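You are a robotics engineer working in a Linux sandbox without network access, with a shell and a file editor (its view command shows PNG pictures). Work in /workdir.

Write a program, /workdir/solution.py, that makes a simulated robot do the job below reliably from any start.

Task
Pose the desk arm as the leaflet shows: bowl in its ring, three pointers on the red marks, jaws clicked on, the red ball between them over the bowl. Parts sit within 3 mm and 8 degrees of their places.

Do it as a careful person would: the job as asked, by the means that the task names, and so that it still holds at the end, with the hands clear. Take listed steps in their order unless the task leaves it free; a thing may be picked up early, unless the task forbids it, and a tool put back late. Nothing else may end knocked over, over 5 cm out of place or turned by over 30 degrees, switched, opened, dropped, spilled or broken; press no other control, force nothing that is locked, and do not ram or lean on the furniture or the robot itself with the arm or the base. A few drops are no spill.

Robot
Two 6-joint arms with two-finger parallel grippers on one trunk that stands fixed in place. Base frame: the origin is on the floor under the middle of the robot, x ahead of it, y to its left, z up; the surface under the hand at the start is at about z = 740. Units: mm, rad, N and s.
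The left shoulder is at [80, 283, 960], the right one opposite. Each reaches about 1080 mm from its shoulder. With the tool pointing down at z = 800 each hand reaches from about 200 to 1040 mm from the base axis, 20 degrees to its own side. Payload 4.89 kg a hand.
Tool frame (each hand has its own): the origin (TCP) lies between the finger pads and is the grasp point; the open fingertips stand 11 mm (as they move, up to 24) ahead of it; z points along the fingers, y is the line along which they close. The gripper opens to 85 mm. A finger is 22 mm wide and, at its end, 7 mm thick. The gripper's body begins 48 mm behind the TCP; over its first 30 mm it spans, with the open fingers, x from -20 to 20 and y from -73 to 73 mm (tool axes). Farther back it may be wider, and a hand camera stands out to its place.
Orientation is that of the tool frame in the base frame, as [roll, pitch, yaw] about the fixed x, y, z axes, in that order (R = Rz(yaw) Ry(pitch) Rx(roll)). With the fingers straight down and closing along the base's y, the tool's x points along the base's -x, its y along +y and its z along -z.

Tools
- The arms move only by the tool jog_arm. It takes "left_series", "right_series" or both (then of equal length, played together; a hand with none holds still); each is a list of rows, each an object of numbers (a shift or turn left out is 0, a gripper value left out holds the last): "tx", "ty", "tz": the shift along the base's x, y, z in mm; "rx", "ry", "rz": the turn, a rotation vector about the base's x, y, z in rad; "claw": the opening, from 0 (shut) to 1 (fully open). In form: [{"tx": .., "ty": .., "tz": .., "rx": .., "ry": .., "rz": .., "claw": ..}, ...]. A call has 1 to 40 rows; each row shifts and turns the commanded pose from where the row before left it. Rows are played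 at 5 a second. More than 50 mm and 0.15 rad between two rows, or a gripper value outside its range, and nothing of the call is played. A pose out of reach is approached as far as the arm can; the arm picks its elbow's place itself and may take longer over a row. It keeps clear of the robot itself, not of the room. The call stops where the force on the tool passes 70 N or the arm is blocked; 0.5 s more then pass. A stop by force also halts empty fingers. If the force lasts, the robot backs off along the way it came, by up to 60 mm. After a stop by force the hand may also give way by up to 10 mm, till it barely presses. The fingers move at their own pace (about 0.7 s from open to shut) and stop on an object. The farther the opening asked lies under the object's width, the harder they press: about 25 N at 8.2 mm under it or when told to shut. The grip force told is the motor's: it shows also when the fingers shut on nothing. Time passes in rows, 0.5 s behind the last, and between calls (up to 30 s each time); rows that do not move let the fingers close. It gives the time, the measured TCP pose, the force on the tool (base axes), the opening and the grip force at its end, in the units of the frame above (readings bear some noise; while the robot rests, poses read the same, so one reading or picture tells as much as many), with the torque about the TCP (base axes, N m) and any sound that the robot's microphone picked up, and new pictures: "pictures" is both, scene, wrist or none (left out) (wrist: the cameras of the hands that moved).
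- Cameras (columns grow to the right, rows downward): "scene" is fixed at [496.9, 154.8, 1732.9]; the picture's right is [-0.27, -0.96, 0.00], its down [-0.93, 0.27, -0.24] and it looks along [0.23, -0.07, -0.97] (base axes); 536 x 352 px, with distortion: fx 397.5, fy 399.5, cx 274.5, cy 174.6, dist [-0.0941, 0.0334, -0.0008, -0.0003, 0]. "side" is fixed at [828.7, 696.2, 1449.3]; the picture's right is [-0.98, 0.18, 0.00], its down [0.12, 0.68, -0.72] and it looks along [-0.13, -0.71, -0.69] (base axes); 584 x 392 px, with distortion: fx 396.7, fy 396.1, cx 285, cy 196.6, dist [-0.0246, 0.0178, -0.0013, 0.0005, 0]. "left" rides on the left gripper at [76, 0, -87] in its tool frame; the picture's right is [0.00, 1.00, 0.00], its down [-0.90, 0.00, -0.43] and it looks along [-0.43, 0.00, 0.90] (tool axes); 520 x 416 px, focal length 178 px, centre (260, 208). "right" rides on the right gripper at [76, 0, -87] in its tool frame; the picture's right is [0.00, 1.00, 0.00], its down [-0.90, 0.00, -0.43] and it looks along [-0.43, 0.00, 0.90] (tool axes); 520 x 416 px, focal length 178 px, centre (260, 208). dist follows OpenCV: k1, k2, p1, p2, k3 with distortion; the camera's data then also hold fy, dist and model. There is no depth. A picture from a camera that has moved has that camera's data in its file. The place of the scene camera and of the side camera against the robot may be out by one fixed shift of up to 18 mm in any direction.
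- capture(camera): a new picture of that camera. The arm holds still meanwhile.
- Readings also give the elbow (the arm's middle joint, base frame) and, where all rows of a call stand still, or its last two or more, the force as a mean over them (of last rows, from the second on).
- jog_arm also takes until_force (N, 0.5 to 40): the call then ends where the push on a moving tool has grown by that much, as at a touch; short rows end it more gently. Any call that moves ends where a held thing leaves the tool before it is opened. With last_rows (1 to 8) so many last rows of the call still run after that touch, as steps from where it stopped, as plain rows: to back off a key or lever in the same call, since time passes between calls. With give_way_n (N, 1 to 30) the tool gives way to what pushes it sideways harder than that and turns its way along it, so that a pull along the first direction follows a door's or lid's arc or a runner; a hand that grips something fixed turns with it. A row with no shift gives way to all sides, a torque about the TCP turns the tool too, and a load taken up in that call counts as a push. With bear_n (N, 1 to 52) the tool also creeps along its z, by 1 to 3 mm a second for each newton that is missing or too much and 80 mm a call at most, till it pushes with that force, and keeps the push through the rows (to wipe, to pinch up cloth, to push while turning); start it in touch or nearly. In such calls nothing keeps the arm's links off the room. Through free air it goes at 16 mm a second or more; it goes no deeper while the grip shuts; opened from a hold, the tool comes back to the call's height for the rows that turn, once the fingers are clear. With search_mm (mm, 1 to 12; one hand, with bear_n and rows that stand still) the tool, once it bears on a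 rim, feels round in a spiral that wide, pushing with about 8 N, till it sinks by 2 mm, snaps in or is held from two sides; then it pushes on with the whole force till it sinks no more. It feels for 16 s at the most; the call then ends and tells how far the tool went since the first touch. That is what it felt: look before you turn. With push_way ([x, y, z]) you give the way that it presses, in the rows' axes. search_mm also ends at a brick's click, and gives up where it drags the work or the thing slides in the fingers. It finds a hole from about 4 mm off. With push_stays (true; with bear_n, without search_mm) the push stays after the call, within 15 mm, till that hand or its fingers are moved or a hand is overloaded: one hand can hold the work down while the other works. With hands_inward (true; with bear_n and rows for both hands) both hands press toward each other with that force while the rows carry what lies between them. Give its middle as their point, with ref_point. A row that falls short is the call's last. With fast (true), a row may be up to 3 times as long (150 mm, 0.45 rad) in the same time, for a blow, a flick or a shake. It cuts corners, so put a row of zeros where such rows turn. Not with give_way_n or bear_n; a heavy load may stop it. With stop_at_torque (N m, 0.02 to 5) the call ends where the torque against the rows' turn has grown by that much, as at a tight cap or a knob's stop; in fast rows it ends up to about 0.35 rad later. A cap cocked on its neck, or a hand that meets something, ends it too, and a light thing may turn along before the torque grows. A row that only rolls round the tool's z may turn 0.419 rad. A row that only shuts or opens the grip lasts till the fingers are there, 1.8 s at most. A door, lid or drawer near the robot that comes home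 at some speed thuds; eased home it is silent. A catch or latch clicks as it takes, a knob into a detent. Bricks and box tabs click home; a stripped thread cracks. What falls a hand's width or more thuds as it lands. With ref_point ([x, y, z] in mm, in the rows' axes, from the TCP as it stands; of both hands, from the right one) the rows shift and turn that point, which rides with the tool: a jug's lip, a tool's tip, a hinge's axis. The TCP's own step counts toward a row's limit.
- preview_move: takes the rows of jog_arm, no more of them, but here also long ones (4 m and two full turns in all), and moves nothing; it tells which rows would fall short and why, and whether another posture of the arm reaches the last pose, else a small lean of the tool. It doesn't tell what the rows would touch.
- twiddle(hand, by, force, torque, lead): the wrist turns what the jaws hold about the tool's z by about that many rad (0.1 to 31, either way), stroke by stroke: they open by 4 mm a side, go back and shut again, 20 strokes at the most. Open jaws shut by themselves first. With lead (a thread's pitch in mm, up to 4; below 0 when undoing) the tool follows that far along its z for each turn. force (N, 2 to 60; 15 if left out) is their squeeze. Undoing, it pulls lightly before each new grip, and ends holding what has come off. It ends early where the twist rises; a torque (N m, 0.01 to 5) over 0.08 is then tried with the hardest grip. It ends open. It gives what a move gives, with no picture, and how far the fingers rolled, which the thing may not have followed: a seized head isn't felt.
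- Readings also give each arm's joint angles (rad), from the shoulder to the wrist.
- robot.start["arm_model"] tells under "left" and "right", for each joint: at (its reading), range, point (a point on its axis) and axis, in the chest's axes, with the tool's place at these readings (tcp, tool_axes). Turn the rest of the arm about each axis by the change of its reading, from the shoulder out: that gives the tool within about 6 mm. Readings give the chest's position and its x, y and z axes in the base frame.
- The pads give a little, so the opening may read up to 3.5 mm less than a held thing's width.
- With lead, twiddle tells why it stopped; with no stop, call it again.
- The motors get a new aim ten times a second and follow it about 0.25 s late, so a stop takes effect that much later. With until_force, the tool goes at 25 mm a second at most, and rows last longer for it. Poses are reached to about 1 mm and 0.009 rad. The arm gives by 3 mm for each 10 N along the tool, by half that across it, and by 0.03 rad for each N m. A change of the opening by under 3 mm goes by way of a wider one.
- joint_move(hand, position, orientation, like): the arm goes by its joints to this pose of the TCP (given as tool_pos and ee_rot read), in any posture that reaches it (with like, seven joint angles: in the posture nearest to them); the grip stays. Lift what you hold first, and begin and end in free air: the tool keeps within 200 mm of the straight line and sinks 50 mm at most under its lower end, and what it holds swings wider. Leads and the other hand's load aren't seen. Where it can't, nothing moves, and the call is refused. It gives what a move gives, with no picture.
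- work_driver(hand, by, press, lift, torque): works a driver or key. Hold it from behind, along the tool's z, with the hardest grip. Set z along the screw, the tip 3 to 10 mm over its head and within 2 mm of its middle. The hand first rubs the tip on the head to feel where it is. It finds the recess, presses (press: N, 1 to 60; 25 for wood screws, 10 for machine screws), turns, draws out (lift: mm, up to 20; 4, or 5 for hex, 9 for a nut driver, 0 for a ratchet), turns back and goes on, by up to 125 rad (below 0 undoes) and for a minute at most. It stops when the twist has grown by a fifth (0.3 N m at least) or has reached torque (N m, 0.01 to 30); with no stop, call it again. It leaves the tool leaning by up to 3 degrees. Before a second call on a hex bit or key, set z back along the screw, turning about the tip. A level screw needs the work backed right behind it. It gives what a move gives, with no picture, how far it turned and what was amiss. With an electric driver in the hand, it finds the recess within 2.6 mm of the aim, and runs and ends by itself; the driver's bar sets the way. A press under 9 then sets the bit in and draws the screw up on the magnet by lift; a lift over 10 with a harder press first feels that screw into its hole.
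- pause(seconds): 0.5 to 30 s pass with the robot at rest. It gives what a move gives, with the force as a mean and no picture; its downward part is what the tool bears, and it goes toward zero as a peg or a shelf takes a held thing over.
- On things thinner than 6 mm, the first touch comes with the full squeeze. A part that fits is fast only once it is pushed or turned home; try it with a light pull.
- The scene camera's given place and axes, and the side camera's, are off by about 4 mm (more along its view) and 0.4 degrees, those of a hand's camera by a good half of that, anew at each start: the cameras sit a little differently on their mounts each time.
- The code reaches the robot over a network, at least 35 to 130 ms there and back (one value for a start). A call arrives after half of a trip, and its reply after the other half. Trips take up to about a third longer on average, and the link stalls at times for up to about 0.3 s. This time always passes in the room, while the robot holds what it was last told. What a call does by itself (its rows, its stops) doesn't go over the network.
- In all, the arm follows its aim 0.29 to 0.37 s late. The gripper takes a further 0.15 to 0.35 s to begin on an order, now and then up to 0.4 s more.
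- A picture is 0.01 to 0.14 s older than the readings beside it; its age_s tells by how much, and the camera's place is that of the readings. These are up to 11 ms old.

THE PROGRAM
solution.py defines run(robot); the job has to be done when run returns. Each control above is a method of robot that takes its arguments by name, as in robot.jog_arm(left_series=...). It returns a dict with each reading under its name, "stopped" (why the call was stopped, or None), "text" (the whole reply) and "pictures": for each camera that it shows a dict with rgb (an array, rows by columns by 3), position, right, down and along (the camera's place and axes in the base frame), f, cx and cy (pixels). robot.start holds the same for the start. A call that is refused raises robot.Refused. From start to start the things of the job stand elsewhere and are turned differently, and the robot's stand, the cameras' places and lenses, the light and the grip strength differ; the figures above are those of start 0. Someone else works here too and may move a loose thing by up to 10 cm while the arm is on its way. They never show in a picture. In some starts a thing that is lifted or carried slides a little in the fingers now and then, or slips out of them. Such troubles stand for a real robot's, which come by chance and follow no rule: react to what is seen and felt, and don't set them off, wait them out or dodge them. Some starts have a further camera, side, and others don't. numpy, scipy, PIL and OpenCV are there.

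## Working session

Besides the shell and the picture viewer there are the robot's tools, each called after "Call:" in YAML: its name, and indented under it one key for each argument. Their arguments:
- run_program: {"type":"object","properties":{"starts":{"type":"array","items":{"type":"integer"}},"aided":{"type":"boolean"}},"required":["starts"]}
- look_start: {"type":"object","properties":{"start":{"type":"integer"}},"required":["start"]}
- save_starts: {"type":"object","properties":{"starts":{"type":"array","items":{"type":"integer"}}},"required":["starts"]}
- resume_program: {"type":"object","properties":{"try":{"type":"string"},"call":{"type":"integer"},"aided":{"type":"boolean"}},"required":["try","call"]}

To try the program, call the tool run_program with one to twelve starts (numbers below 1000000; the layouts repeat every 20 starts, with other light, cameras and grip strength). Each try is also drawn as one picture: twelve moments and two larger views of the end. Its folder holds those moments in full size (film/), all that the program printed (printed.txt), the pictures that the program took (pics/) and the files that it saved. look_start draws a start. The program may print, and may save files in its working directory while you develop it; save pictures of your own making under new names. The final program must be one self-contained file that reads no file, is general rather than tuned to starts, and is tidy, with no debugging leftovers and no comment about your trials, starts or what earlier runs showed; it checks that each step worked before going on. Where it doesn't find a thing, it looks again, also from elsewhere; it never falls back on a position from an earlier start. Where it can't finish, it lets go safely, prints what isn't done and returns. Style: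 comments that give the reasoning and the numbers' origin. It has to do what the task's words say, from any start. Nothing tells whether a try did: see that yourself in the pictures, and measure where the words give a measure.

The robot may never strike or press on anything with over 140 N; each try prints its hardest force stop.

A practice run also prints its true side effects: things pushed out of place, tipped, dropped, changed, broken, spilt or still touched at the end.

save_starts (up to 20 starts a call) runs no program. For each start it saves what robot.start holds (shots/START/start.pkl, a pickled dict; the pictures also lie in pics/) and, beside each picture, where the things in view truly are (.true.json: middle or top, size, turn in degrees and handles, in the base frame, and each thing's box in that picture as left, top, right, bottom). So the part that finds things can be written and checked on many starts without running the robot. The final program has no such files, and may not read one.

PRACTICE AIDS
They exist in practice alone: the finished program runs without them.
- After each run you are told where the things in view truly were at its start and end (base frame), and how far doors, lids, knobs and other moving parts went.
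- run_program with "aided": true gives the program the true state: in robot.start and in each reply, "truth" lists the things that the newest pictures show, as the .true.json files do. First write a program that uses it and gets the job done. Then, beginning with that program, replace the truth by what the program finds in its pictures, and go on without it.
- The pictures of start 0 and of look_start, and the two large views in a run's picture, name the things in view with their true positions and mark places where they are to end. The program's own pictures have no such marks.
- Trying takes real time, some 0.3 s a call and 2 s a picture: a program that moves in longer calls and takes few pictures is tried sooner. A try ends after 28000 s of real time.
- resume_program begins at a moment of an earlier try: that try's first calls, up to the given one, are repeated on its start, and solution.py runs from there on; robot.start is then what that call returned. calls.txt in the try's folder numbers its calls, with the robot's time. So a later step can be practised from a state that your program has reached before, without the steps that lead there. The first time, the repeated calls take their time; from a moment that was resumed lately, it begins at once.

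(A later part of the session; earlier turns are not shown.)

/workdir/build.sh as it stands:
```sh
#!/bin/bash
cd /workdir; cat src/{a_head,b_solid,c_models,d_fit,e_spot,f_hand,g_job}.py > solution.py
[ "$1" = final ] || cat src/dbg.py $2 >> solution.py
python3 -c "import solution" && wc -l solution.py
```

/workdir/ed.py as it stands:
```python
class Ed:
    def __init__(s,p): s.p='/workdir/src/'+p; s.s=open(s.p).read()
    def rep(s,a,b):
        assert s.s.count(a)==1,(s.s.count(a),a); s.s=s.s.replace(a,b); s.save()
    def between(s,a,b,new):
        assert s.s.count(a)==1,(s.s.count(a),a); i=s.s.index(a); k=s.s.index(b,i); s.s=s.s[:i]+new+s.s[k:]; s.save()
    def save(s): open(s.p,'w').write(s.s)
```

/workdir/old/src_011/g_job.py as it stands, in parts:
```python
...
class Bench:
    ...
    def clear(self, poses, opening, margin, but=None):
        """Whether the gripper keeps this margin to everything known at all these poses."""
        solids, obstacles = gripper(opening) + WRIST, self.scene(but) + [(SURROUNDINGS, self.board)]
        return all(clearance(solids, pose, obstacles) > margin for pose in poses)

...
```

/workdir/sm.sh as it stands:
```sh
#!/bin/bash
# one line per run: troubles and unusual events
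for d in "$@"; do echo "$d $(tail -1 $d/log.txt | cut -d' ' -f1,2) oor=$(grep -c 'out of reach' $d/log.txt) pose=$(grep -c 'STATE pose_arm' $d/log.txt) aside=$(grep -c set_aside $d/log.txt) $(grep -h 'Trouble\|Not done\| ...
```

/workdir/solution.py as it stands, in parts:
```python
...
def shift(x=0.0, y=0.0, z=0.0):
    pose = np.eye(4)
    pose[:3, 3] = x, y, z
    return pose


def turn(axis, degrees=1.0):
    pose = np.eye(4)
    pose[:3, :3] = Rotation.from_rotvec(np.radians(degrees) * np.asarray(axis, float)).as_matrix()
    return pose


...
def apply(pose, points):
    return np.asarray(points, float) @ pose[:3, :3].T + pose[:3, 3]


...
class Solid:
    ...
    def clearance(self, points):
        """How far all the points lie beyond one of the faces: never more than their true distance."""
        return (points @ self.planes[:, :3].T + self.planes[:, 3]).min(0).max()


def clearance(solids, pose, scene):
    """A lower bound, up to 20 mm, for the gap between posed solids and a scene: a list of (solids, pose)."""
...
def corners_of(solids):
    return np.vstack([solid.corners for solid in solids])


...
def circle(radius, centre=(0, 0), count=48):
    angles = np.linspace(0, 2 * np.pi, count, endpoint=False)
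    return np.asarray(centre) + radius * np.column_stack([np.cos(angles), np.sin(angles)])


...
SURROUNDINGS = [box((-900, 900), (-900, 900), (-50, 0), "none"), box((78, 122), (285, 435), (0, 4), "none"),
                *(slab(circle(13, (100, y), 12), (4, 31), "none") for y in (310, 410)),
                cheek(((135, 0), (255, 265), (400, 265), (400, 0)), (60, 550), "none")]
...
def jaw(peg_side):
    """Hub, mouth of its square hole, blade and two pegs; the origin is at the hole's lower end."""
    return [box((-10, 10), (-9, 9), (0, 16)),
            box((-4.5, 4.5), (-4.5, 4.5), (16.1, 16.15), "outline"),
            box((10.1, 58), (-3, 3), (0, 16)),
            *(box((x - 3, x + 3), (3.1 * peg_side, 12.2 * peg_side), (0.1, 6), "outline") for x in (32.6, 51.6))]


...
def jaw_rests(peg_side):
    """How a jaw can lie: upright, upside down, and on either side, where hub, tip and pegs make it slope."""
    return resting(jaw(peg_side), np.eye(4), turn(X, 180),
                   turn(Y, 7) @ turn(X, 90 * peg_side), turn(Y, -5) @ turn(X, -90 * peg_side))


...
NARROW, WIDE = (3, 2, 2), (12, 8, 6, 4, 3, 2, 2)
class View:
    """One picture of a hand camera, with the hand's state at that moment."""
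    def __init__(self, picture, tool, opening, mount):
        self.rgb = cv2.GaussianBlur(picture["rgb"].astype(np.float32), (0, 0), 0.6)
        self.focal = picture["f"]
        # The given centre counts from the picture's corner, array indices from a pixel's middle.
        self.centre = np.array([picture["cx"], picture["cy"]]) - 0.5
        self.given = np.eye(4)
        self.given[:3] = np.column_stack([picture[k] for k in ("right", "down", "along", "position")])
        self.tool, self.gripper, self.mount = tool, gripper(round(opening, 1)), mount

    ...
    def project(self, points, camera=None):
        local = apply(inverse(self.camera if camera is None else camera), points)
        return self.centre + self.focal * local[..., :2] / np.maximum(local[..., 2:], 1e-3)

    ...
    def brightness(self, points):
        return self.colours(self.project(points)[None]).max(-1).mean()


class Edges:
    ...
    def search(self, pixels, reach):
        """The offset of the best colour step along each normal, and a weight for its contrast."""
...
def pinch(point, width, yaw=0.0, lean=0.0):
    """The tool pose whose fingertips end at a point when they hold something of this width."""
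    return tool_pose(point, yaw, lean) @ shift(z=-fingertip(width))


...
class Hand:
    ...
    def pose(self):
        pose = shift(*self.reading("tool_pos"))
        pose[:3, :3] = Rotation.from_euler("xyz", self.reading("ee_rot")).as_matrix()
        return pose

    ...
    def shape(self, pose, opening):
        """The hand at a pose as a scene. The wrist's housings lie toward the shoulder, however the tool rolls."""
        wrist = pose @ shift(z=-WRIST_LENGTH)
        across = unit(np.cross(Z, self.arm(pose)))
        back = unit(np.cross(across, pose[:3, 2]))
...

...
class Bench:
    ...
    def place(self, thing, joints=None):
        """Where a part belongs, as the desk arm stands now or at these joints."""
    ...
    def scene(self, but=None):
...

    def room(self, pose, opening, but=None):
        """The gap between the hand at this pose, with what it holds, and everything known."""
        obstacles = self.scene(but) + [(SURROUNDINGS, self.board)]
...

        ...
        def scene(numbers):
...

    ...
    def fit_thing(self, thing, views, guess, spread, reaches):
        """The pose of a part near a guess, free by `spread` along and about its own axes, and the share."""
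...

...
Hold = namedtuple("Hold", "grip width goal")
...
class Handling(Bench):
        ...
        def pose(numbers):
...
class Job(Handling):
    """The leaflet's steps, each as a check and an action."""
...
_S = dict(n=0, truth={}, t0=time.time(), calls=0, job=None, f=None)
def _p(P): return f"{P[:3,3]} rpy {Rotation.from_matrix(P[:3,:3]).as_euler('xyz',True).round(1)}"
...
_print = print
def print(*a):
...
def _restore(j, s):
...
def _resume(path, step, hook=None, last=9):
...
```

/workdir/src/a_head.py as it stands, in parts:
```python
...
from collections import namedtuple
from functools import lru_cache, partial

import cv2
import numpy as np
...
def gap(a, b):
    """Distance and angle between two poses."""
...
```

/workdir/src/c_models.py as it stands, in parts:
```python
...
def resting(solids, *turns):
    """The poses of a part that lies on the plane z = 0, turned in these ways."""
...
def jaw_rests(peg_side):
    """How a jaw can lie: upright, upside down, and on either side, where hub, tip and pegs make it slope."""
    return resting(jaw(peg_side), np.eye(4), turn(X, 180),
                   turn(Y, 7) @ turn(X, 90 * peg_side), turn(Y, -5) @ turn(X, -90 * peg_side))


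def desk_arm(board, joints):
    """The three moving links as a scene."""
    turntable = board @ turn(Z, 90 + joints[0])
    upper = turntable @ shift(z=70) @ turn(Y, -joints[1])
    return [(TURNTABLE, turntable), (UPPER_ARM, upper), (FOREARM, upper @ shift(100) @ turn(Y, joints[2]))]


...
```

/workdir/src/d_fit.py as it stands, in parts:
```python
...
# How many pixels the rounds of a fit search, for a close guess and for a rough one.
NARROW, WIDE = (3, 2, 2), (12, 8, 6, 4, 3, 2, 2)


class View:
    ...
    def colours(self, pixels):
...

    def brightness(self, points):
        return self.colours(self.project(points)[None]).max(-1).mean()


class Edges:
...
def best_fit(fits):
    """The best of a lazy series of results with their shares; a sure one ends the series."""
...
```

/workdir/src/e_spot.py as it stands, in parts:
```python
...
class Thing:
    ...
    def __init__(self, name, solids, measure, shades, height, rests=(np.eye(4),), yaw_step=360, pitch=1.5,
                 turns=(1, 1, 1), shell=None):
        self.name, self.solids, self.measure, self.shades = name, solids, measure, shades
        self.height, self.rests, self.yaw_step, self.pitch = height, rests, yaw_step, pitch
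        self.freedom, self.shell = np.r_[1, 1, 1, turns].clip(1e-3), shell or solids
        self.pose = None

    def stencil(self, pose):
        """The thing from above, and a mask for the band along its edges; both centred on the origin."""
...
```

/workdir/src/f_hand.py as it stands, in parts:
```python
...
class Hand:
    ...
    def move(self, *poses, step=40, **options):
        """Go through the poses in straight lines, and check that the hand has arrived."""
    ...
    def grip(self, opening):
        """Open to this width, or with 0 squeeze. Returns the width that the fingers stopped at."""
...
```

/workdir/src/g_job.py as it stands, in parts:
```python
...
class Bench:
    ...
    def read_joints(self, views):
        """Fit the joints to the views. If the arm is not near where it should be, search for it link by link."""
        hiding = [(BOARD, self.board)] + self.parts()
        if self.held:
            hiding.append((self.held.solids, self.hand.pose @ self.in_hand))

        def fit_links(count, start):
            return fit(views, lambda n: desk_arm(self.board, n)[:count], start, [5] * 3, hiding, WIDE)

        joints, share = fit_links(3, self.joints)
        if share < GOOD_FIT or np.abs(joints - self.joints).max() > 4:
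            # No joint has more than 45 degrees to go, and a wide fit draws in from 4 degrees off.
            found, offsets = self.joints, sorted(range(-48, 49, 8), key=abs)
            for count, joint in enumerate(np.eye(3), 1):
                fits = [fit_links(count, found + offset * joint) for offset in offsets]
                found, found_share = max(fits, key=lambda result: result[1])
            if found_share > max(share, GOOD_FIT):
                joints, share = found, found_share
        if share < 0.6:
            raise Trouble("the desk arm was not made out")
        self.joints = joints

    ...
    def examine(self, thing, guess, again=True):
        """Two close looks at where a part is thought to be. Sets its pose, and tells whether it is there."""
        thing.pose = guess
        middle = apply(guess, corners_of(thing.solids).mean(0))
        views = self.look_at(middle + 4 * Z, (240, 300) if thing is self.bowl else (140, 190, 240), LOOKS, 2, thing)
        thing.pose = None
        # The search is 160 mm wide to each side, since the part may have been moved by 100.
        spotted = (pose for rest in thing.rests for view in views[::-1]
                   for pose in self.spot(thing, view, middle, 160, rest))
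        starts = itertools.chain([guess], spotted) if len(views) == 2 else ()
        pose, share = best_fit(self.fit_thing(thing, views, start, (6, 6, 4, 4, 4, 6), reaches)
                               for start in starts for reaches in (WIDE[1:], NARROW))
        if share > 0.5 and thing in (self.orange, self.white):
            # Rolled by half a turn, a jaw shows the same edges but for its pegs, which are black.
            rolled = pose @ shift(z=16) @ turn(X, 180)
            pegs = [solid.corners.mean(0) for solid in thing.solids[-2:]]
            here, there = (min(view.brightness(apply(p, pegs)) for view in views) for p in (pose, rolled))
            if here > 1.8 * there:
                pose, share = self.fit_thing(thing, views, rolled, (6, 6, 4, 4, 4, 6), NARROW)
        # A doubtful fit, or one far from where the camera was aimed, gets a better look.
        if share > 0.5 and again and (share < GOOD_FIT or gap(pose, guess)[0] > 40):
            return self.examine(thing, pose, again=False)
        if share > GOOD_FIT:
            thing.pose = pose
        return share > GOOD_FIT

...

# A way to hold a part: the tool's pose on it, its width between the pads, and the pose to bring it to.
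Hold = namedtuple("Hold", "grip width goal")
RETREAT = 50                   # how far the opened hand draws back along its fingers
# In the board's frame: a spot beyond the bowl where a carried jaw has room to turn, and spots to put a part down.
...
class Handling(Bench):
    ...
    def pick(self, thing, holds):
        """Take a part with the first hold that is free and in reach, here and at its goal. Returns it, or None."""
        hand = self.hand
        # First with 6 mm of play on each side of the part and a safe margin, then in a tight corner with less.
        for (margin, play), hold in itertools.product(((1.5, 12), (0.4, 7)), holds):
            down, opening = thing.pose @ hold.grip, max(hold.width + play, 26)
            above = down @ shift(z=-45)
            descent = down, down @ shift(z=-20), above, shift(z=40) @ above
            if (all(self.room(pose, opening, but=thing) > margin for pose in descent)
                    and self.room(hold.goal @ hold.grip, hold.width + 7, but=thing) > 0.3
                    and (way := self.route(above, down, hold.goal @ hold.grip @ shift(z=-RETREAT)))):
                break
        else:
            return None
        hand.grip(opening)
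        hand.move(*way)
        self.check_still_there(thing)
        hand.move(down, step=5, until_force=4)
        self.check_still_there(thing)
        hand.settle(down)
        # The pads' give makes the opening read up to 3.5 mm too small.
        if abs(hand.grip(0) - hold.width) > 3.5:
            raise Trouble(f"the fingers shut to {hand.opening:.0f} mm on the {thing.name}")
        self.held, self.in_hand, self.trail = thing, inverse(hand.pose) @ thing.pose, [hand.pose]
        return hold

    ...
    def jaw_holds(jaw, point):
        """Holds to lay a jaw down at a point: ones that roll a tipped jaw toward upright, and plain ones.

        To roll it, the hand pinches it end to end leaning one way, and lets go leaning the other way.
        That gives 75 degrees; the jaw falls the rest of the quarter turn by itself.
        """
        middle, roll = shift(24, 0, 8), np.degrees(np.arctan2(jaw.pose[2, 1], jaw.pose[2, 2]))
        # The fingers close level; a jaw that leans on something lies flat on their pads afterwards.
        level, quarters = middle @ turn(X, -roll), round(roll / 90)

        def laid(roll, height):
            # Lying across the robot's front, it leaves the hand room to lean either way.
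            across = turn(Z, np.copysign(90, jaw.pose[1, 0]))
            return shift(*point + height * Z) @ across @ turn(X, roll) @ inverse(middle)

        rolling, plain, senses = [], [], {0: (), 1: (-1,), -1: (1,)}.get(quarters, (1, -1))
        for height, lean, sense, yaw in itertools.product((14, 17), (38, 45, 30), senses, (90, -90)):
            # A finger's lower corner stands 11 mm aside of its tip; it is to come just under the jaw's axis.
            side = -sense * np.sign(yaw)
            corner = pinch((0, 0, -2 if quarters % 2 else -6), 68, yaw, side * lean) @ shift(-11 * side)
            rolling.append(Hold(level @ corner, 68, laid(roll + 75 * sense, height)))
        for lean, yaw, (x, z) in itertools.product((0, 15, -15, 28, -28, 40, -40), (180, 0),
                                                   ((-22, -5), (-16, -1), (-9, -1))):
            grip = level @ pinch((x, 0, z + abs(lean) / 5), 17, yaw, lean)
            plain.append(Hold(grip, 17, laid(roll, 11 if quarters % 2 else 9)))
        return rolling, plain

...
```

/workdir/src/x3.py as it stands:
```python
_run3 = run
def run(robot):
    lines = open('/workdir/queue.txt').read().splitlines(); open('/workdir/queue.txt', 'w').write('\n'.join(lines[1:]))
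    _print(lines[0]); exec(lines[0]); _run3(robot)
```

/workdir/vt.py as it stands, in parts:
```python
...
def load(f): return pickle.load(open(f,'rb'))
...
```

```bash
cd /workdir; ./sm.sh runs/040_* | cut -c1-120; grep -v "fit \|STATE\|^\[[0-9]* t[0-9]*\]        " runs/040_start203/log.txt | sed 's/| rel[^|]*//' | cut -c1-130 | sed -n 8,60p
```

```text
runs/040_start116 [346 t568] oor=0 pose=2 aside=0 
runs/040_start201 [392 t607] oor=0 pose=2 aside=0 
runs/040_start203 [512 t942] oor=0 pose=4 aside=2 
runs/040_start205 [334 t572] oor=0 pose=2 aside=0 
runs/040_start207 [384 t659] oor=0 pose=3 aside=0 [182 t327] Trouble: the orange jaw is no longer where it was seen;
runs/040_start208 [508 t781] oor=0 pose=2 aside=3 
runs/040_start209 [346 t600] oor=0 pose=3 aside=0 
runs/040_start211 [429 t744] oor=0 pose=2 aside=0 [213 t327] Trouble: the fingers shut to 6 mm on the orange jaw;[233 t3
runs/040_start215 [369 t622] oor=0 pose=3 aside=0 
runs/040_start218 [516 t910] oor=0 pose=5 aside=0 [64 t119] Trouble: the bowl does not sit right in the fingers;
runs/040_start222 [414 t670] oor=0 pose=4 aside=0 
runs/040_start226 [433 t687] oor=0 pose=2 aside=0 [63 t112] Trouble: the right hand ended 338 mm from its aim: stopped i
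[67 t119] check_hold  [  1.22 -40.1   83.53] rpy [180.  -16.3 -90. ] op 5.0
[79 t135] lower  [-0.1   0.09  0.14] F [-0.1 -1.1  3.5]
[81 t140] move_bowl  
[87 t150] examine bowl True [712.69  88.4  748.08] rpy [-0.   0.4 -0.2] | true [713.0, 88.0, 786.0] 20.0 0
[87 t150] bowl_placed True 
[95 t167] arm_posed False 
[114 t200] lead  left [-29.53  43.33  -2.46] F [  2.3  -1.5 -13.4] M [0.49 0.15 0.51]
[120 t210] lead  left [-30.37  46.71  47.08] F [-2.1 -1.3 -4.7] M [ 0.44  0.1  -0.2 ]
[138 t244] lead  left [15.03 44.42 44.45] F [  1.3 -14.4  -0.1] M [-0.75 -0.17 -0.17]
[140 t248] pose_arm  
[146 t257] arm_posed False 
[161 t282] lead  left [15.66 44.63 40.82] F [-0.1 -0.3  0. ] M [-0.02 -0.28  0.02]
[163 t283] lead  left [15.78 44.38 43.43] F [-2.3  1.7  0.8] M [ 0.37  0.21 -0.06]
[173 t292] lead  left [14.89 45.11 44.75] F [-4.5 11.  -0.1] M [ 0.75 -0.43 -0.07]
[175 t297] pose_arm  
[181 t306] arm_posed False 
[192 t324] lead  left [14.84 45.68 44.81] F [0.  0.  3.1] M [-0.07  0.02 -0.02]
[192 t324] lead  left [14.84 45.68 44.81] F [0.  0.  3.1] M [-0.07  0.02 -0.02]
[194 t326] lead  left [14.71 44.88 44.81] F [-1.8 -1.4  1.4] M [ 0.21 -0.52 -0.03]
[196 t330] pose_arm  
[202 t339] arm_posed True 
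[211 t357] examine orange jaw True [613.   182.63 755.7 ] rpy [179.1  -0.5 112.8] | true [605.0, 205.0, 748.0] 143.0 0
[211 t357] seated orange jaw False 
[224 t375] pick orange jaw  [  2.62 -23.27   5.43] rpy [37.5  0.  90.3] op 67.9
[226 t380] bring  
[242 t403] lower  [ 0.2  -0.27  1.44] F [-1.   1.9  3.2]
[244 t406] set_aside orange jaw True 
[244 t406] put_on orange jaw  
[256 t437] examine orange jaw False  | true [688.0, 248.0, 750.0] 69.0 122
[256 t437] examine orange jaw False  | true [688.0, 248.0, 750.0] 69.0 122
[271 t495] examine orange jaw False  | true [688.0, 248.0, 750.0] 69.0 122
[271 t495] examine orange jaw False  | true [688.0, 248.0, 750.0] 69.0 122
[283 t538] examine orange jaw False  | true [688.0, 248.0, 750.0] 69.0 122
[283 t538] examine orange jaw False  | true [688.0, 248.0, 750.0] 69.0 122
[298 t597] examine orange jaw True [678.31 224.96 747.51] rpy [76.3  4.9 84.5] | true [688.0, 248.0, 750.0] 69.0 122
[298 t597] examine orange jaw True [678.31 224.96 747.51] rpy [76.3  4.9 84.5] | true [688.0, 248.0, 750.0] 69.0 122
[298 t597] seated orange jaw False 
[308 t628] pick orange jaw  [ -4.64 -24.04  21.21] rpy [-141.9   -0.2   90.1] op 68.5
[310 t632] bring  
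[323 t649] lower  [-0.1  -0.75  0.24] F [0.6 0.5 2.7]
[325 t653] set_aside orange jaw True 
[325 t653] put_on orange jaw  
[331 t658] examine orange jaw True [669.48 225.37 739.46] rpy [-0.7  0.2 92.3] | true [669.0, 249.0, 748.0] 123.0 0
[331 t658] seated orange jaw False 
[343 t678] pick orange jaw  [-2.08 -0.3  27.85] rpy [179.9  -0.1  -0. ] op 18.1
[345 t683] bring  
[346 t683] check_hold  [-2.39  0.18 27.47] rpy [179.8   0.2  -0.2] op 18.1
[361 t702]     jog_arm None ['heard: snap']
[361 t702] lower  [-1.29 -0.65 -0.96] F [-1.2  2.3 -1.1]
[363 t706] put_on orange jaw  
[375 t725] examine orange jaw True [705.44  41.57 873.54] rpy [ -0.2   0.6 104.7] | true [701.0, 65.0, 881.0] 135.0 0
[375 t725] seated orange jaw True 
[384 t742] examine white jaw True [806.73 252.63 739.81] rpy [   0.4   -0.  -137.8] | true [791.0, 236.0, 748.0] -108.0 0
```

```bash
cd /workdir; grep "set_aside\|examine .* jaw\|pick\|examine red" runs/040_start208/log.txt | grep -v "fit " | sed 's/| rel[^|]*//' | uniq | cut -c1-130; grep "^\[211 \|^\[256 \|^\[298 " runs/040_start203/log.txt | grep "fit" | awk '{print $1,$5,$6,$NF}' | tr '\n' ';' | cut -c1-900; echo; ls runs/040_start211/s2*.pkl | head -3
cat > t33.py <<'E'
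import solution as S, numpy as np, pickle, time, sys, re
from solution import *
class R: start=pickle.load(open('shots/0/start.pkl','rb'))
j=Job(R()); S._restore(j,pickle.load(open(sys.argv[1],'rb'))); th=getattr(j,sys.argv[2])
holds=[(yaw,lean,Hold(pinch((2, 0, 3.5 + abs(lean) / 5), 18, yaw, lean), 18, j.place(th))) for yaw in (180, 0) for lean in (0, 15, -15, 28, -28)]
for yaw,lean,h in holds:
    down=th.pose@h.grip; ab=down@shift(z=-45)
    S._print(yaw,lean,[round(j.room(p,26,but=th),1) for p in (down,down@shift(z=-20),ab,shift(z=40)@ab)],round(j.room(h.goal@h.grip,25,but=th),1), [round(min(clearance(*pc,[o]) for pc in j.hand.shape(down,26)),1) for o in j.scene(th)+[(SURROUNDINGS,j.board)]])
E
python3 t33.py runs/040_start211/s203.pkl orange | sed 's/np.float64//g'
```

```text
[66 t104] pick bowl  [ -0.28 -42.72  83.93] rpy [-179.5  -15.2  -90. ] op 4.7
[103 t168] pick bowl  [  0.34 -42.92  83.29] rpy [-179.9  -15.3  -89.9] op 4.9
[202 t323] examine orange jaw True [701.7  239.29 755.53] rpy [178.9  -0.5 107.1] | true [696.0, 262.0, 748.0] 137.0 0
[214 t340] pick orange jaw  [  2.53 -23.59   5.35] rpy [36.9 -0.  90.1] op 67.8
[230 t365] set_aside orange jaw True 
[236 t372] examine orange jaw True [747.91 274.51 755.65] rpy [178.6  -0.1  86.3] | true [748.0, 299.0, 748.0] 56.0 180
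[249 t391] pick orange jaw  [  3.05 -23.17   5.77] rpy [36.6  0.1 89.9] op 67.8
[264 t414] set_aside orange jaw True 
[270 t421] examine orange jaw True [737.21 276.3  749.28] rpy [-91.6   6.4  90.4] | true [729.0, 300.0, 749.0] 90.0 90
[283 t439] pick orange jaw  [  3.39 -24.46  19.88] rpy [126.7  -0.1  89.9] op 67.9
[304 t472] set_aside orange jaw True 
[310 t479] examine orange jaw True [733.23 276.35 739.13] rpy [-0.8  0.1 92.3] | true [733.0, 300.0, 748.0] 122.0 0
[318 t494] pick orange jaw  [-1.85  0.08 28.07] rpy [180.   -0.2  -0. ] op 17.6
[357 t548] examine orange jaw True [755.49  90.62 871.95] rpy [ -0.6   1.7 104.7] | true [751.0, 114.0, 879.0] 135.0 1
[366 t566] examine white jaw True [808.51 271.95 739.65] rpy [-0.7 -0.3 90.9] | true [806.0, 295.0, 748.0] 121.0 0
[378 t585] pick white jaw  [-1.32 -0.26 27.85] rpy [-180.     0.3   -0. ] op 18.2
[415 t636] examine white jaw True [791.92 100.85 870.55] rpy [ -0.4   1.5 105.4] | true [784.0, 123.0, 878.0] 135.0 2
[452 t694] examine red ball True [915.01 304.65 757.5 ] rpy [-0. -0.  0.] | true [915.0, 305.0, 758.0] 90.0 0
[464 t712] pick red ball  [ 0.31 -0.35 16.9 ] rpy [-179.7    0.3  179.9] op 25.9
[494 t757] examine red ball True [764.4  136.99 889.77] rpy [ -0.   -0.4 104.9] | true [764.0, 137.0, 890.0] 105.0 4
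[506 t775] examine red ball True [764.54 136.92 889.57] rpy [  0.   -0.4 104.9] | true [764.0, 137.0, 890.0] 105.0 4
[211 [51, 52] 0.93;[211 [51, 52] 0.74;[256 [57, 58] 0.55;[256 [57, 58] 0.54;[256 [57, 58] 0.51;[256 [57, 58] 0.32;[256 [57, 58] 0.32;[256 [57, 58] 0.26;[256 [57, 58] 0.60;[256 [57, 58] 0.43;[256 [57, 58] 0.32;[256 [57, 58] 0.31;[256 [57, 58] 0.49;[256 [57, 58] 0.49;[256 [57, 58] 0.31;[256 [57, 58] 0.27;[256 [57, 58] 0.42;[256 [57, 58] 0.44;[256 [57, 58] 0.30;[256 [57, 58] 0.31;[256 [57, 58] 0.53;[256 [57, 58] 0.59;[256 [57, 58] 0.48;[256 [57, 58] 0.34;[256 [57, 58] 0.50;[256 [57, 58] 0.37;[256 [57, 58] 0.43;[256 [57, 58] 0.38;[256 [57, 58] 0.61;[256 [57, 58] 0.50;[256 [57, 58] 0.50;[256 [57, 58] 0.52;[256 [57, 58] 0.65;[256 [57, 58] 0.42;[256 [57, 58] 0.51;[256 [57, 58] 0.52;[298 [71, 72] 0.68;[298 [71, 72] 0.68;[298 [71, 72] 0.47;[298 [71, 72] 0.42;[298 [71, 72] 0.31;[298 [71, 72] 0.27;[298 [71, 72] 0.29;[298 [71, 72] 0.29;[298 [71, 72] 0.27;[298 [71, 72] 0.25;[298 [71, 72] 0.47;[298 [7

runs/040_start211/s203.pkl
runs/040_start211/s215.pkl
runs/040_start211/s221.pkl
180 0 [(-10.4), (-2.1), (10.1), 20] 4.4 [20, 20, 20, 20, (-10.4), (3.6)]
180 15 [(-6.5), (1.9), (16.2), 20] 4.6 [20, 20, 20, 20, (-6.5), (3.9)]
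180 -15 [(-10.8), (-2.5), (8.9), 20] 1.4 [20, 20, 20, 20, (-10.8), (3.7)]
180 28 [(-2.1), (6.3), 20, 20] 4.8 [20, 20, 20, 20, (-2.1), (4.2)]
180 -28 [(-9.4), (-1.0), (9.4), 20] -1.5 [20, 20, 20, 20, (-9.4), (4.0)]
0 0 [(-10.4), (-2.1), (10.1), 20] 4.4 [20, 20, 20, 20, (-10.4), (3.6)]
0 15 [(-10.8), (-2.5), (8.9), 20] 1.4 [20, 20, 20, 20, (-10.8), (3.7)]
0 -15 [(-6.5), (1.9), (16.2), 20] 4.6 [20, 20, 20, 20, (-6.5), (3.9)]
0 28 [(-9.4), (-1.0), (9.4), 20] -1.5 [20, 20, 20, 20, (-9.4), (4.0)]
0 -28 [(-2.1), (6.3), 20, 20] 4.8 [20, 20, 20, 20, (-2.1), (4.2)]
```

```bash
cd /workdir; grep "set_aside\|pick orange" runs/031_start11/log.txt | cut -c1-110; grep "^\[202 " runs/040_start208/log.txt | grep fit | cut -c1-100;  cat > t34.py <<'E'
import solution as S, numpy as np, pickle, time, sys, re, cv2
from solution import *
class R: start=pickle.load(open('shots/0/start.pkl','rb'))
j=Job(R())
def mk(d,n):
    p=pickle.load(open(f'{d}/v{n:03d}.pkl','rb')); T=np.eye(4); T[:3,:3]=p['R']; T[:3,3]=p['p']; v=View(p,T,p['opening'],p['mount']); v.n=n; v.st=p['state']; v.truth=p['truth']; return v
ims=[]
for d,a in (('runs/040_start203',51),('runs/040_start208',int(sys.argv[1]))):
    vs=[mk(d,a),mk(d,a+1)]; S._restore(j,vs[0].st); th=j.orange; g=th.pose
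    pose,share=j.fit_thing(th,vs,g,(6,6,4,4,4,6),WIDE[1:]); rolled=pose@shift(z=16)@turn(X,180)
    pegs=[s.corners.mean(0) for s in th.solids[-2:]]
    S._print(S._p(pose),share,[[v.brightness(apply(p,pegs)) for v in vs] for p in (pose,rolled)])
    for v in vs:
        c=v.project(apply(pose,(24,0,8))).astype(int); im=v.rgb.clip(0,255).astype(np.uint8)[...,::-1]
        o=c-55; im=cv2.resize(im[o[1]:o[1]+110,o[0]:o[0]+110],None,fx=3,fy=3,interpolation=cv2.INTER_CUBIC)
        for p,col in ((pose,(0,255,0)),(rolled,(255,0,255))):
            for q in v.project(apply(p,pegs)): cv2.circle(im,tuple(((q-o+.5)*3).astype(int).tolist()),2,col,-1)
        ims.append(im)
cv2.imwrite('v/m.png',np.hstack(ims))
E
python3 t34.py $(grep "^\[202 " runs/040_start208/log.txt | grep fit | head -1 | sed 's/.*examine \[\([0-9]*\),.*/\1/') | sed 's/np.float32//g'
```

```text
[283 t430] pick orange jaw  [-0.51 -0.61 30.6 ] rpy [-179.9   15.1   -0.1] op 18.3
[202 t323]   fit examine [46, 47] [-0.82 -2.24 -0.59 -0.94 -0.49 -0.92] 0.93 
[202 t323]   fit examine [46, 47] [ 0.02 -0.03 -0.12 -0.15  0.01 -0.  ] 0.76 
[613.18 182.8  739.67] rpy [ -0.9  -0.3 112.7] 0.9328358208955224 [[(204.15591), (208.01558)], [(106.6004), (101.19561)]]
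[701.94 239.49 739.41] rpy [ -0.9  -0.5 107.1] 0.9334975369458128 [[(172.98195), (183.73221)], [(86.06703), (88.64786)]]
```

View /workdir/v/m.png

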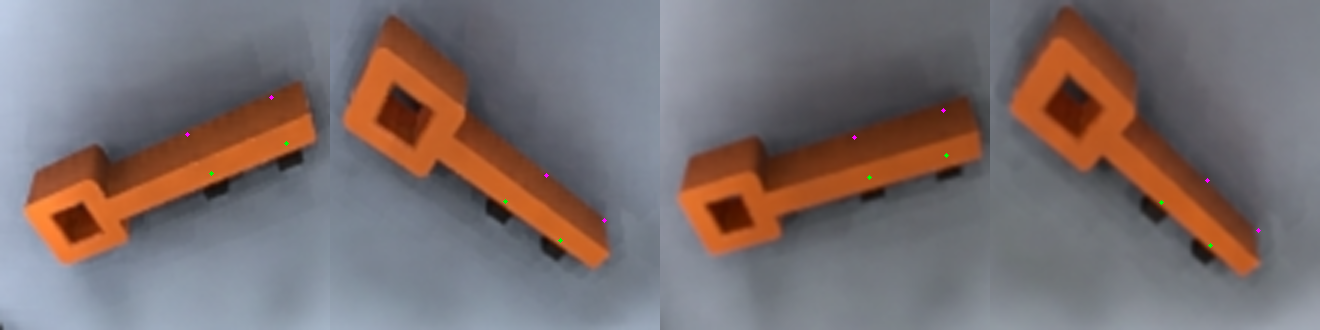

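```bash
cd /workdir; cat > t35.py <<'E'
import solution as S, numpy as np, pickle, sys, re, glob, os
from solution import *
class R: start=pickle.load(open('shots/0/start.pkl','rb'))
j=Job(R())
def mk(d,n):
    p=pickle.load(open(f'{d}/v{n:03d}.pkl','rb')); T=np.eye(4); T[:3,:3]=p['R']; T[:3,3]=p['p']; v=View(p,T,p['opening'],p['mount']); v.n=n; v.st=p['state']; return v
out=[]
for d in sorted(glob.glob('runs/0[2-4]*')):
    if not os.path.exists(d+'/log.txt'): continue
    last=None; seen=set()
    for l in open(d+'/log.txt'):
        if m:=re.search(r'fit examine \[(\d+), (\d+)\]',l): last=int(m[1])
        if (m:=re.search(r'examine (orange|white) jaw True \[(.*?)\] rpy \[(.*?)\].*true \[.*\] \S+ (\d+)',l)) and last not in seen:
            seen.add(last); vs=[mk(d,last),mk(d,last+1)]; st=dict(swung=False); st.update(vs[0].st)
            try: S._restore(j,st)
            except Exception: continue
            th=getattr(j,m[1]); P=shift(*map(float,m[2].split())); P[:3,:3]=Rotation.from_euler('xyz',list(map(float,m[3].split())),True).as_matrix(); tilt=int(m[4])
            rolled=P@shift(z=16)@turn(X,180)
            if tilt<30 or tilt>150:
                if (P[2,2]>0)!=(tilt<30): P,rolled=rolled,P
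            row=[]
            for p in (P,rolled):
                p,share=j.fit_thing(th,vs,p,(6,6,4,4,4,6),NARROW); pegs=[s.corners.mean(0) for s in th.solids[-2:]]
                b=[v.brightness(apply(p,pegs))/np.median(v.rgb.max(-1)) for v in vs]
                row+=[share,min(b),max(b),apply(p,pegs)[:,2].mean()]
            out.append((d,last,m[1],tilt,P[2,3]>850,*row))
pickle.dump(out,open('D5.pkl','wb'))
E
time python3 t35.py; python3 - <<'E'
import pickle,numpy as np
o=pickle.load(open('/workdir/D5.pkl','rb')); np.set_printoptions(precision=2,suppress=True,linewidth=150)
for name in ('orange','white'):
  for lab,f in (('upright table',lambda r:r[3]<30 and not r[4]),('mounted',lambda r:r[4]),('upside down',lambda r:r[3]>150),('side',lambda r:30<=r[3]<=150)):
    A=np.array([r[5:] for r in o if r[2]==name and f(r)])
    if len(A): print(name,lab,len(A),'share diff',np.percentile(A[:,0]-A[:,4],[0,10,50]),'true min/max',np.percentile(A[:,1],[0,50,100]),np.percentile(A[:,2],[0,50,100]),'wrong',np.percentile(A[:,5],[0,50,100]),np.percentile(A[:,6],[0,50,100]))
E
```

```text
orange upright table 64 share diff [0.06 0.08 0.18] true min/max [0.11 0.25 1.2 ] [0.14 1.04 1.41] wrong [0.21 0.56 0.82] [0.37 0.83 1.03]
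orange mounted 32 share diff [0.17 0.17 0.18] true min/max [0.21 0.25 1.1 ] [0.99 1.14 1.29] wrong [0.69 0.75 0.83] [0.79 0.93 1.2 ]
orange upside down 3 share diff [0.09 0.09 0.09] true min/max [0.25 0.27 0.28] [0.28 0.31 0.33] wrong [0.56 0.57 0.58] [1.15 1.17 1.29]
orange side 4 share diff [0.06 0.06 0.07] true min/max [0.18 0.21 0.23] [0.28 0.32 1.18] wrong [0.46 0.54 1.11] [1.14 1.2  1.34]
white upright table 39 share diff [0.13 0.15 0.17] true min/max [0.05 0.2  0.3 ] [0.12 0.23 1.48] wrong [0.42 0.63 0.77] [0.48 0.67 0.88]
white mounted 34 share diff [0.14 0.15 0.17] true min/max [0.14 0.18 0.25] [0.18 0.33 0.4 ] wrong [0.63 0.77 0.88] [0.75 0.86 1.18]
white upside down 3 share diff [0.08 0.08 0.11] true min/max [0.17 0.28 0.29] [0.26 0.33 0.39] wrong [0.27 0.53 0.76] [0.87 0.89 0.98]
white side 2 share diff [0.26 0.26 0.26] true min/max [1.14 1.19 1.25] [1.27 1.28 1.29] wrong [1.27 1.28 1.29] [1.6  1.61 1.62]
real	0m56.984s
user	0m55.496s
sys	0m0.461s
```

```bash
cd /workdir; python3 - <<'E'
import solution as S
from solution import *
J=jaw(-1); C=corners_of(J); h=ConvexHull(C)
vol=[ConvexHull(s.corners).volume for s in J]; vol[1]=0; vol[0]-=81*16
com=np.average([s.corners.mean(0) for s in J],0,vol); S._print(com)
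for eq in np.unique(h.equations.round(4),axis=0):
    n=eq[:3]; d=-(n@com+eq[3]); p=com+d*n; out=(h.equations[:,:3]@p+h.equations[:,3]); 
    other=out[np.abs(h.equations[:,:3]@n-1)>1e-3].max()
    if other<0.6:
        up=-n; S._print('roll',round(np.degrees(np.arctan2(up[1],up[2])),1),'pitch',round(-np.degrees(np.arcsin(up[0])),1),'h',round(d,2),'margin',round(-other,2))
for r in jaw_rests(-1): S._print(S._p(r))
E
```

```text
[18.93 -0.51  7.67]
roll 0.0 pitch -90.0 h 28.93 margin 7.67
roll 90.0 pitch -4.6 h 10.79 margin 0.38
roll -180.0 pitch -1.6 h 9.11 margin 5.03
roll 107.7 pitch -0.0 h 10.63 margin 0.71
roll 178.1 pitch 0.0 h 8.61 margin -0.02
roll 1.8 pitch -0.0 h 7.93 margin 8.57
roll 0.0 pitch -0.0 h 7.67 margin 8.33
roll -180.0 pitch -0.0 h 8.48 margin 5.42
roll -178.1 pitch 0.0 h 8.64 margin -0.09
roll 0.7 pitch 0.1 h 7.76 margin 8.41
roll 180.0 pitch 0.2 h 8.44 margin 5.45
roll 178.3 pitch 0.2 h 8.54 margin 0.04
roll -178.3 pitch 0.2 h 8.57 margin -0.02
roll 131.3 pitch 5.4 h 10.99 margin 0.59
roll -90.0 pitch 7.1 h 8.33 margin 1.24
roll 0.0 pitch 90.0 h 39.07 margin 0.86
[0. 0. 0.] rpy [0. 0. 0.]
[ 0.    0.   16.15] rpy [180.   0.   0.]
[ 0.    0.   10.15] rpy [-90.   7.   0.]
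[0.   0.   9.84] rpy [90. -5.  0.]
```

```bash
cd /workdir; cat > /tmp/e7.py <<'E'
import sys; sys.path.insert(0,'/workdir')
from ed import Ed
c=Ed('c_models.py')
c.between('''    """How a jaw can lie''','def desk_arm','''    """How a jaw can lie: upright, upside down, on its back, and in two ways on its pegs."""
    return resting(jaw(peg_side), np.eye(4), turn(X, 180), turn(Y, 7) @ turn(X, 90 * peg_side),
                   turn(Y, -5) @ turn(X, -90 * peg_side), turn(Y, 3) @ turn(X, -120 * peg_side))


''')
d=Ed('d_fit.py')
d.rep('''
    def brightness(self, points):
        return self.colours(self.project(points)[None]).max(-1).mean()
''','')
e=Ed('e_spot.py')
e.rep('''        self.pose = None
''','''        self.pose = None
        self.missed = []           # the grips that have failed since it was last picked up
''')
g=Ed('g_job.py')
g.between('''        pose, share = best_fit(self.fit_thing(thing, views, start, (6''','''        # A doubtful fit''','''        spread = 6, 6, 4, 4, 4, 6
        pose, share = best_fit(self.fit_thing(thing, views, start, spread, reaches)
                               for start in starts for reaches in (WIDE[1:], NARROW))
        if share > 0.5 and thing in (self.orange, self.white):
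            # Rolled by half a turn, a jaw shows the same edges but for its pegs. So both ways fit; the right
            # one does better, by a tenth or so.
            both = pose, pose @ shift(z=16) @ turn(X, 180)
            pose, share = max((self.fit_thing(thing, views, start, spread, NARROW) for start in both), key=SHARE)
''')
g.rep('max(fits, key=lambda result: result[1])','max(fits, key=SHARE)')
d.rep('''NARROW, WIDE = (3, 2, 2), (12, 8, 6, 4, 3, 2, 2)
''','''NARROW, WIDE = (3, 2, 2), (12, 8, 6, 4, 3, 2, 2)
SHARE = itemgetter(1)          # of a fit's result
''')
a=Ed('a_head.py')
a.rep('''from functools import lru_cache, partial
''','''from functools import lru_cache, partial
from operator import itemgetter
''')
g.rep('''# A way to hold a part: the tool's pose on it, its width between the pads, and the pose to bring it to.
Hold = namedtuple("Hold", "grip width goal")
''','''# A way to hold a part: the tool's pose on it, its width between the pads, the pose to bring it to, and by
# how much the width may read otherwise; the pads' give alone makes up to 3.5 mm.
Hold = namedtuple("Hold", "grip width goal slack", defaults=[3.5])
''')
g.rep('''        # First with 6 mm of play on each side of the part and a safe margin, then in a tight corner with less.
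        for (margin, play), hold in itertools.product(((1.5, 12), (0.4, 7)), holds):
''','''        # First with 6 mm of play on each side of the part and a safe margin, then in a tight corner with less.
        # A grip that has already failed comes last.
        choices = sorted(itertools.product(holds, ((1.5, 12), (0.4, 7))), key=lambda choice: (
            sum(max(gap(choice[0].grip, grip)) < 3 for grip in thing.missed), -choice[1][0]))
        for hold, (margin, play) in choices:
''')
g.rep('''        hand.move(down, step=5, until_force=4)
''','''        thing.missed.append(hold.grip)
        hand.move(down, step=5, until_force=4)
''')
g.rep('''        # The pads' give makes the opening read up to 3.5 mm too small.
        if abs(hand.grip(0) - hold.width) > 3.5:
''','''        if abs(hand.grip(0) - hold.width) > hold.slack:
''')
g.rep('''        self.held, self.in_hand, self.trail = thing,''','''        thing.missed.clear()
        self.held, self.in_hand, self.trail = thing,''')
g.rep('''        for lean, yaw, (x, z) in itertools.product((0, 15, -15, 28, -28, 40, -40), (180, 0),
                                                   ((-22, -5), (-16, -1), (-9, -1))):
''','''        # A plain hold takes the hub, 18 mm wide, or the blade, 6 mm wide, just over the pegs.
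        for lean, yaw, (x, z) in itertools.product((0, 15, -15, 28, -28, 40, -40), (180, 0),
                                                   ((-22, -5), (-16, -1), (-9, -1), (14, -0.5))):
''')
g.rep('plain.append(Hold(grip, 17, laid(roll, 11 if quarters % 2 else 9)))','plain.append(Hold(grip, 17, laid(roll, 11 if quarters % 2 else 9), slack=14))')
E
python3 /tmp/e7.py; grep -n "def pick" -A32 src/g_job.py
```

```text
286:    def pick(self, thing, holds):
287-        """Take a part with the first hold that is free and in reach, here and at its goal. Returns it, or None."""
288-        hand = self.hand
289-        # First with 6 mm of play on each side of the part and a safe margin, then in a tight corner with less.
290-        # A grip that has already failed comes last.
291-        choices = sorted(itertools.product(holds, ((1.5, 12), (0.4, 7))), key=lambda choice: (
292-            sum(max(gap(choice[0].grip, grip)) < 3 for grip in thing.missed), -choice[1][0]))
293-        for hold, (margin, play) in choices:
294-            down, opening = thing.pose @ hold.grip, max(hold.width + play, 26)
295-            above = down @ shift(z=-45)
296-            descent = down, down @ shift(z=-20), above, shift(z=40) @ above
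297-            if (all(self.room(pose, opening, but=thing) > margin for pose in descent)
298-                    and self.room(hold.goal @ hold.grip, hold.width + 7, but=thing) > 0.3
299-                    and (way := self.route(above, down, hold.goal @ hold.grip @ shift(z=-RETREAT)))):
300-                break
301-        else:
302-            return None
303-        hand.grip(opening)
304-        hand.move(*way)
305-        self.check_still_there(thing)
306-        thing.missed.append(hold.grip)
307-        hand.move(down, step=5, until_force=4)
308-        self.check_still_there(thing)
309-        hand.settle(down)
310-        if abs(hand.grip(0) - hold.width) > hold.slack:
311-            raise Trouble(f"the fingers shut to {hand.opening:.0f} mm on the {thing.name}")
312-        thing.missed.clear()
313-        self.held, self.in_hand, self.trail = thing, inverse(hand.pose) @ thing.pose, [hand.pose]
314-        return hold
315-
316-    def check_hold(self):
317-        """Measure how the part sits in the fingers: it may have slid along the pads or swung between them."""
318-        thing, view = self.held, self.hand.look()
```

```bash
cd /workdir; cat > /tmp/e8.py <<'E'
import sys; sys.path.insert(0,'/workdir')
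from ed import Ed
g=Ed('g_job.py')
g.between('''        # First with 6 mm of play''','''            down, opening = thing.pose''','''        # A grip that has failed twice is given up.
        holds = [hold for hold in holds if sum(max(gap(hold.grip, grip)) < 3 for grip in thing.missed) < 2]
        # First with 6 mm of play on each side of the part and a safe margin, then in a tight corner with less.
        for (margin, play), hold in itertools.product(((1.5, 12), (0.4, 7)), holds):
''')
E
python3 /tmp/e8.py; ./build.sh dev src/x3.py; awk 'length>120{print FILENAME": "FNR": "length}' src/[a-g]_*.py
cat > t36.py <<'E'
import solution as S, numpy as np, pickle, time, sys, re
from solution import *
class R: start=pickle.load(open('shots/0/start.pkl','rb'))
j=Job(R()); d=sys.argv[1]
def mk(n):
    p=pickle.load(open(f'{d}/v{n:03d}.pkl','rb')); T=np.eye(4); T[:3,:3]=p['R']; T[:3,3]=p['p']; v=View(p,T,p['opening'],p['mount']); v.n=n; v.st=p['state']; v.tr=p['truth'].get('orange jaw'); return v
for a in sys.argv[2:]:
    a=int(a); vs=[mk(a),mk(a+1)]; S._restore(j,vs[0].st); g=j.orange.pose; j.look_at=lambda *a:vs
    t=time.time(); S._S['calls']=a; ok=j.examine(j.orange,g,again=False)
    S._print(a,ok,None if not ok else S._p(j.orange.pose),vs[1].tr['centre'],vs[1].tr['tilt'],round(time.time()-t,1), open('log.txt').readlines()[-3].split()[-1], open('log.txt').readlines()[-2].split()[-1])
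E
python3 t36.py runs/040_start203 51 57 59 71
cat > queue.txt <<'E'
_resume('040_start211/s203.pkl', 3, None, 4)
E
```

```text
1475 solution.py
51 True [613.19 182.8  739.66] rpy [ -0.9  -0.3 112.7] [605.0, 205.0, 748.0] 0 0.4 0.94 0.74
57 True [680.47 225.64 756.37] rpy [122.7   2.9  85.6] [688.0, 248.0, 750.0] 122 12.0 0.90 0.73Traceback (most recent call last):
  File "/workdir/t36.py", line 9, in <module>
    t=time.time(); S._S['calls']=a; ok=j.examine(j.orange,g,again=False)
                                       ~~~~~~~~~^^^^^^^^^^^^^^^^^^^^^^^^
  File "/workdir/solution.py", line 1406, in g
    r = f(self, *a, **k)
  File "/workdir/solution.py", line 882, in examine
    middle = apply(guess, corners_of(thing.solids).mean(0))
  File "/workdir/solution.py", line 57, in apply
    return np.asarray(points, float) @ pose[:3, :3].T + pose[:3, 3]
                                       ~~~~^^^^^^^^
TypeError: 'NoneType' object is not subscriptable
```

Call:
resume_program:
  try: "040_start211"
  call: 203
  aided: true

```text
start 211: the program ran to its end; ended at 436 s after 90 calls; force stops 0; side effects: none; picture: runs/041_start211/film.png
truly, at the start (base frame, mm): target bowl middle [819.0, -425.0, 778.0], turned -81.0 degrees; red trial ball middle [915.0, 155.0, 758.0], turned 90.0 degrees; orange jaw middle [652.0, 40.0, 748.0], turned 115.0 degrees; white jaw middle [765.0, 137.0, 748.0], turned 110.0 degrees; arm turntable middle [814.0, -205.0, 794.0], turned to -30.0 degrees (shut -60.0, open 75.0); upper arm link middle [851.0, -141.0, 810.0], turned to -0.0 degrees (shut -5.0, open 100.0); forearm link middle [892.0, -71.0, 809.0], turned to 0.0 degrees (shut -20.0, open 90.0); green bus lead middle [803.0, 450.0, 743.0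]
truly, at the end (base frame, mm): target bowl middle [763.0, -13.0, 786.0], turned -81.0 degrees; red trial ball middle [915.0, 155.0, 758.0], turned 90.0 degrees; orange jaw middle [751.0, -35.0, 882.0], turned 135.0 degrees; white jaw middle [765.0, 137.0, 748.0], turned 110.0 degrees
truly, parts that move: arm turntable turns from -60 (shut) to 75 (open) degrees: -30 at the start, -30.1 to 15.5 on the way, 15.3 at the end; upper arm link turns from -5 (shut) to 100 (open) degrees: -0 at the start, -0 to 46.7 on the way, 44.7 at the end; forearm link turns from -20 (shut) to 90 (open) degrees: 0 at the start, -1.5 to 44.2 on the way, 44.2 at the end
_resume('040_start211/s203.pkl', 3, None, 4)
[90] real 264 cpu 10 pics 13
```

```bash
cd /workdir; for d in runs/041_*; do grep -v "fit \|STATE\|bring\|^\[[0-9]* t[0-9]*\]        " $d/log.txt | sed 's/| rel[^|]*//' | uniq | cut -c1-150 | head -24; done
```

```text
[7 t315] examine orange jaw True [648.58  16.41 739.34] rpy [-0.  -0.1 84.8] | true [652.0, 40.0, 748.0] 115.0 0
[7 t315] seated orange jaw False 
[7 t315] pick orange jaw  NONE
[19 t337] pick orange jaw  [-34.41  -0.72  44.04] rpy [-180.    15.    -0.2] op 6.0
[35 t358] lower  [-0.26 -0.11 -1.19] F [-0.6 -1.1 -0.5]
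[37 t362] set_aside orange jaw True 
[37 t362] put_on orange jaw  
[43 t369] examine orange jaw True [728.04 126.06 739.78] rpy [-1.8  0.4 90.1] | true [729.0, 150.0, 748.0] 120.0 0
[43 t369] seated orange jaw False 
[51 t383] pick orange jaw  [-0.42 -0.17 30.77] rpy [180.   15.1  -0. ] op 17.9
[54 t388] check_hold  [-0.24 -0.02 30.16] rpy [-180.    15.     0.2] op 17.9
[67 t406]     jog_arm None ['heard: snap']
[67 t406] lower  [0.17 0.08 1.22] F [-0.8  1.6 -0.3]
[69 t410] put_on orange jaw  
[88 t430] examine orange jaw True [755.45 -58.43 873.14] rpy [  0.3  -0.9 105.4] | true [751.0, -35.0, 882.0] 135.0 1
[88 t430] seated orange jaw True 
[90 t436] real 264 cpu 10 pics 13
```

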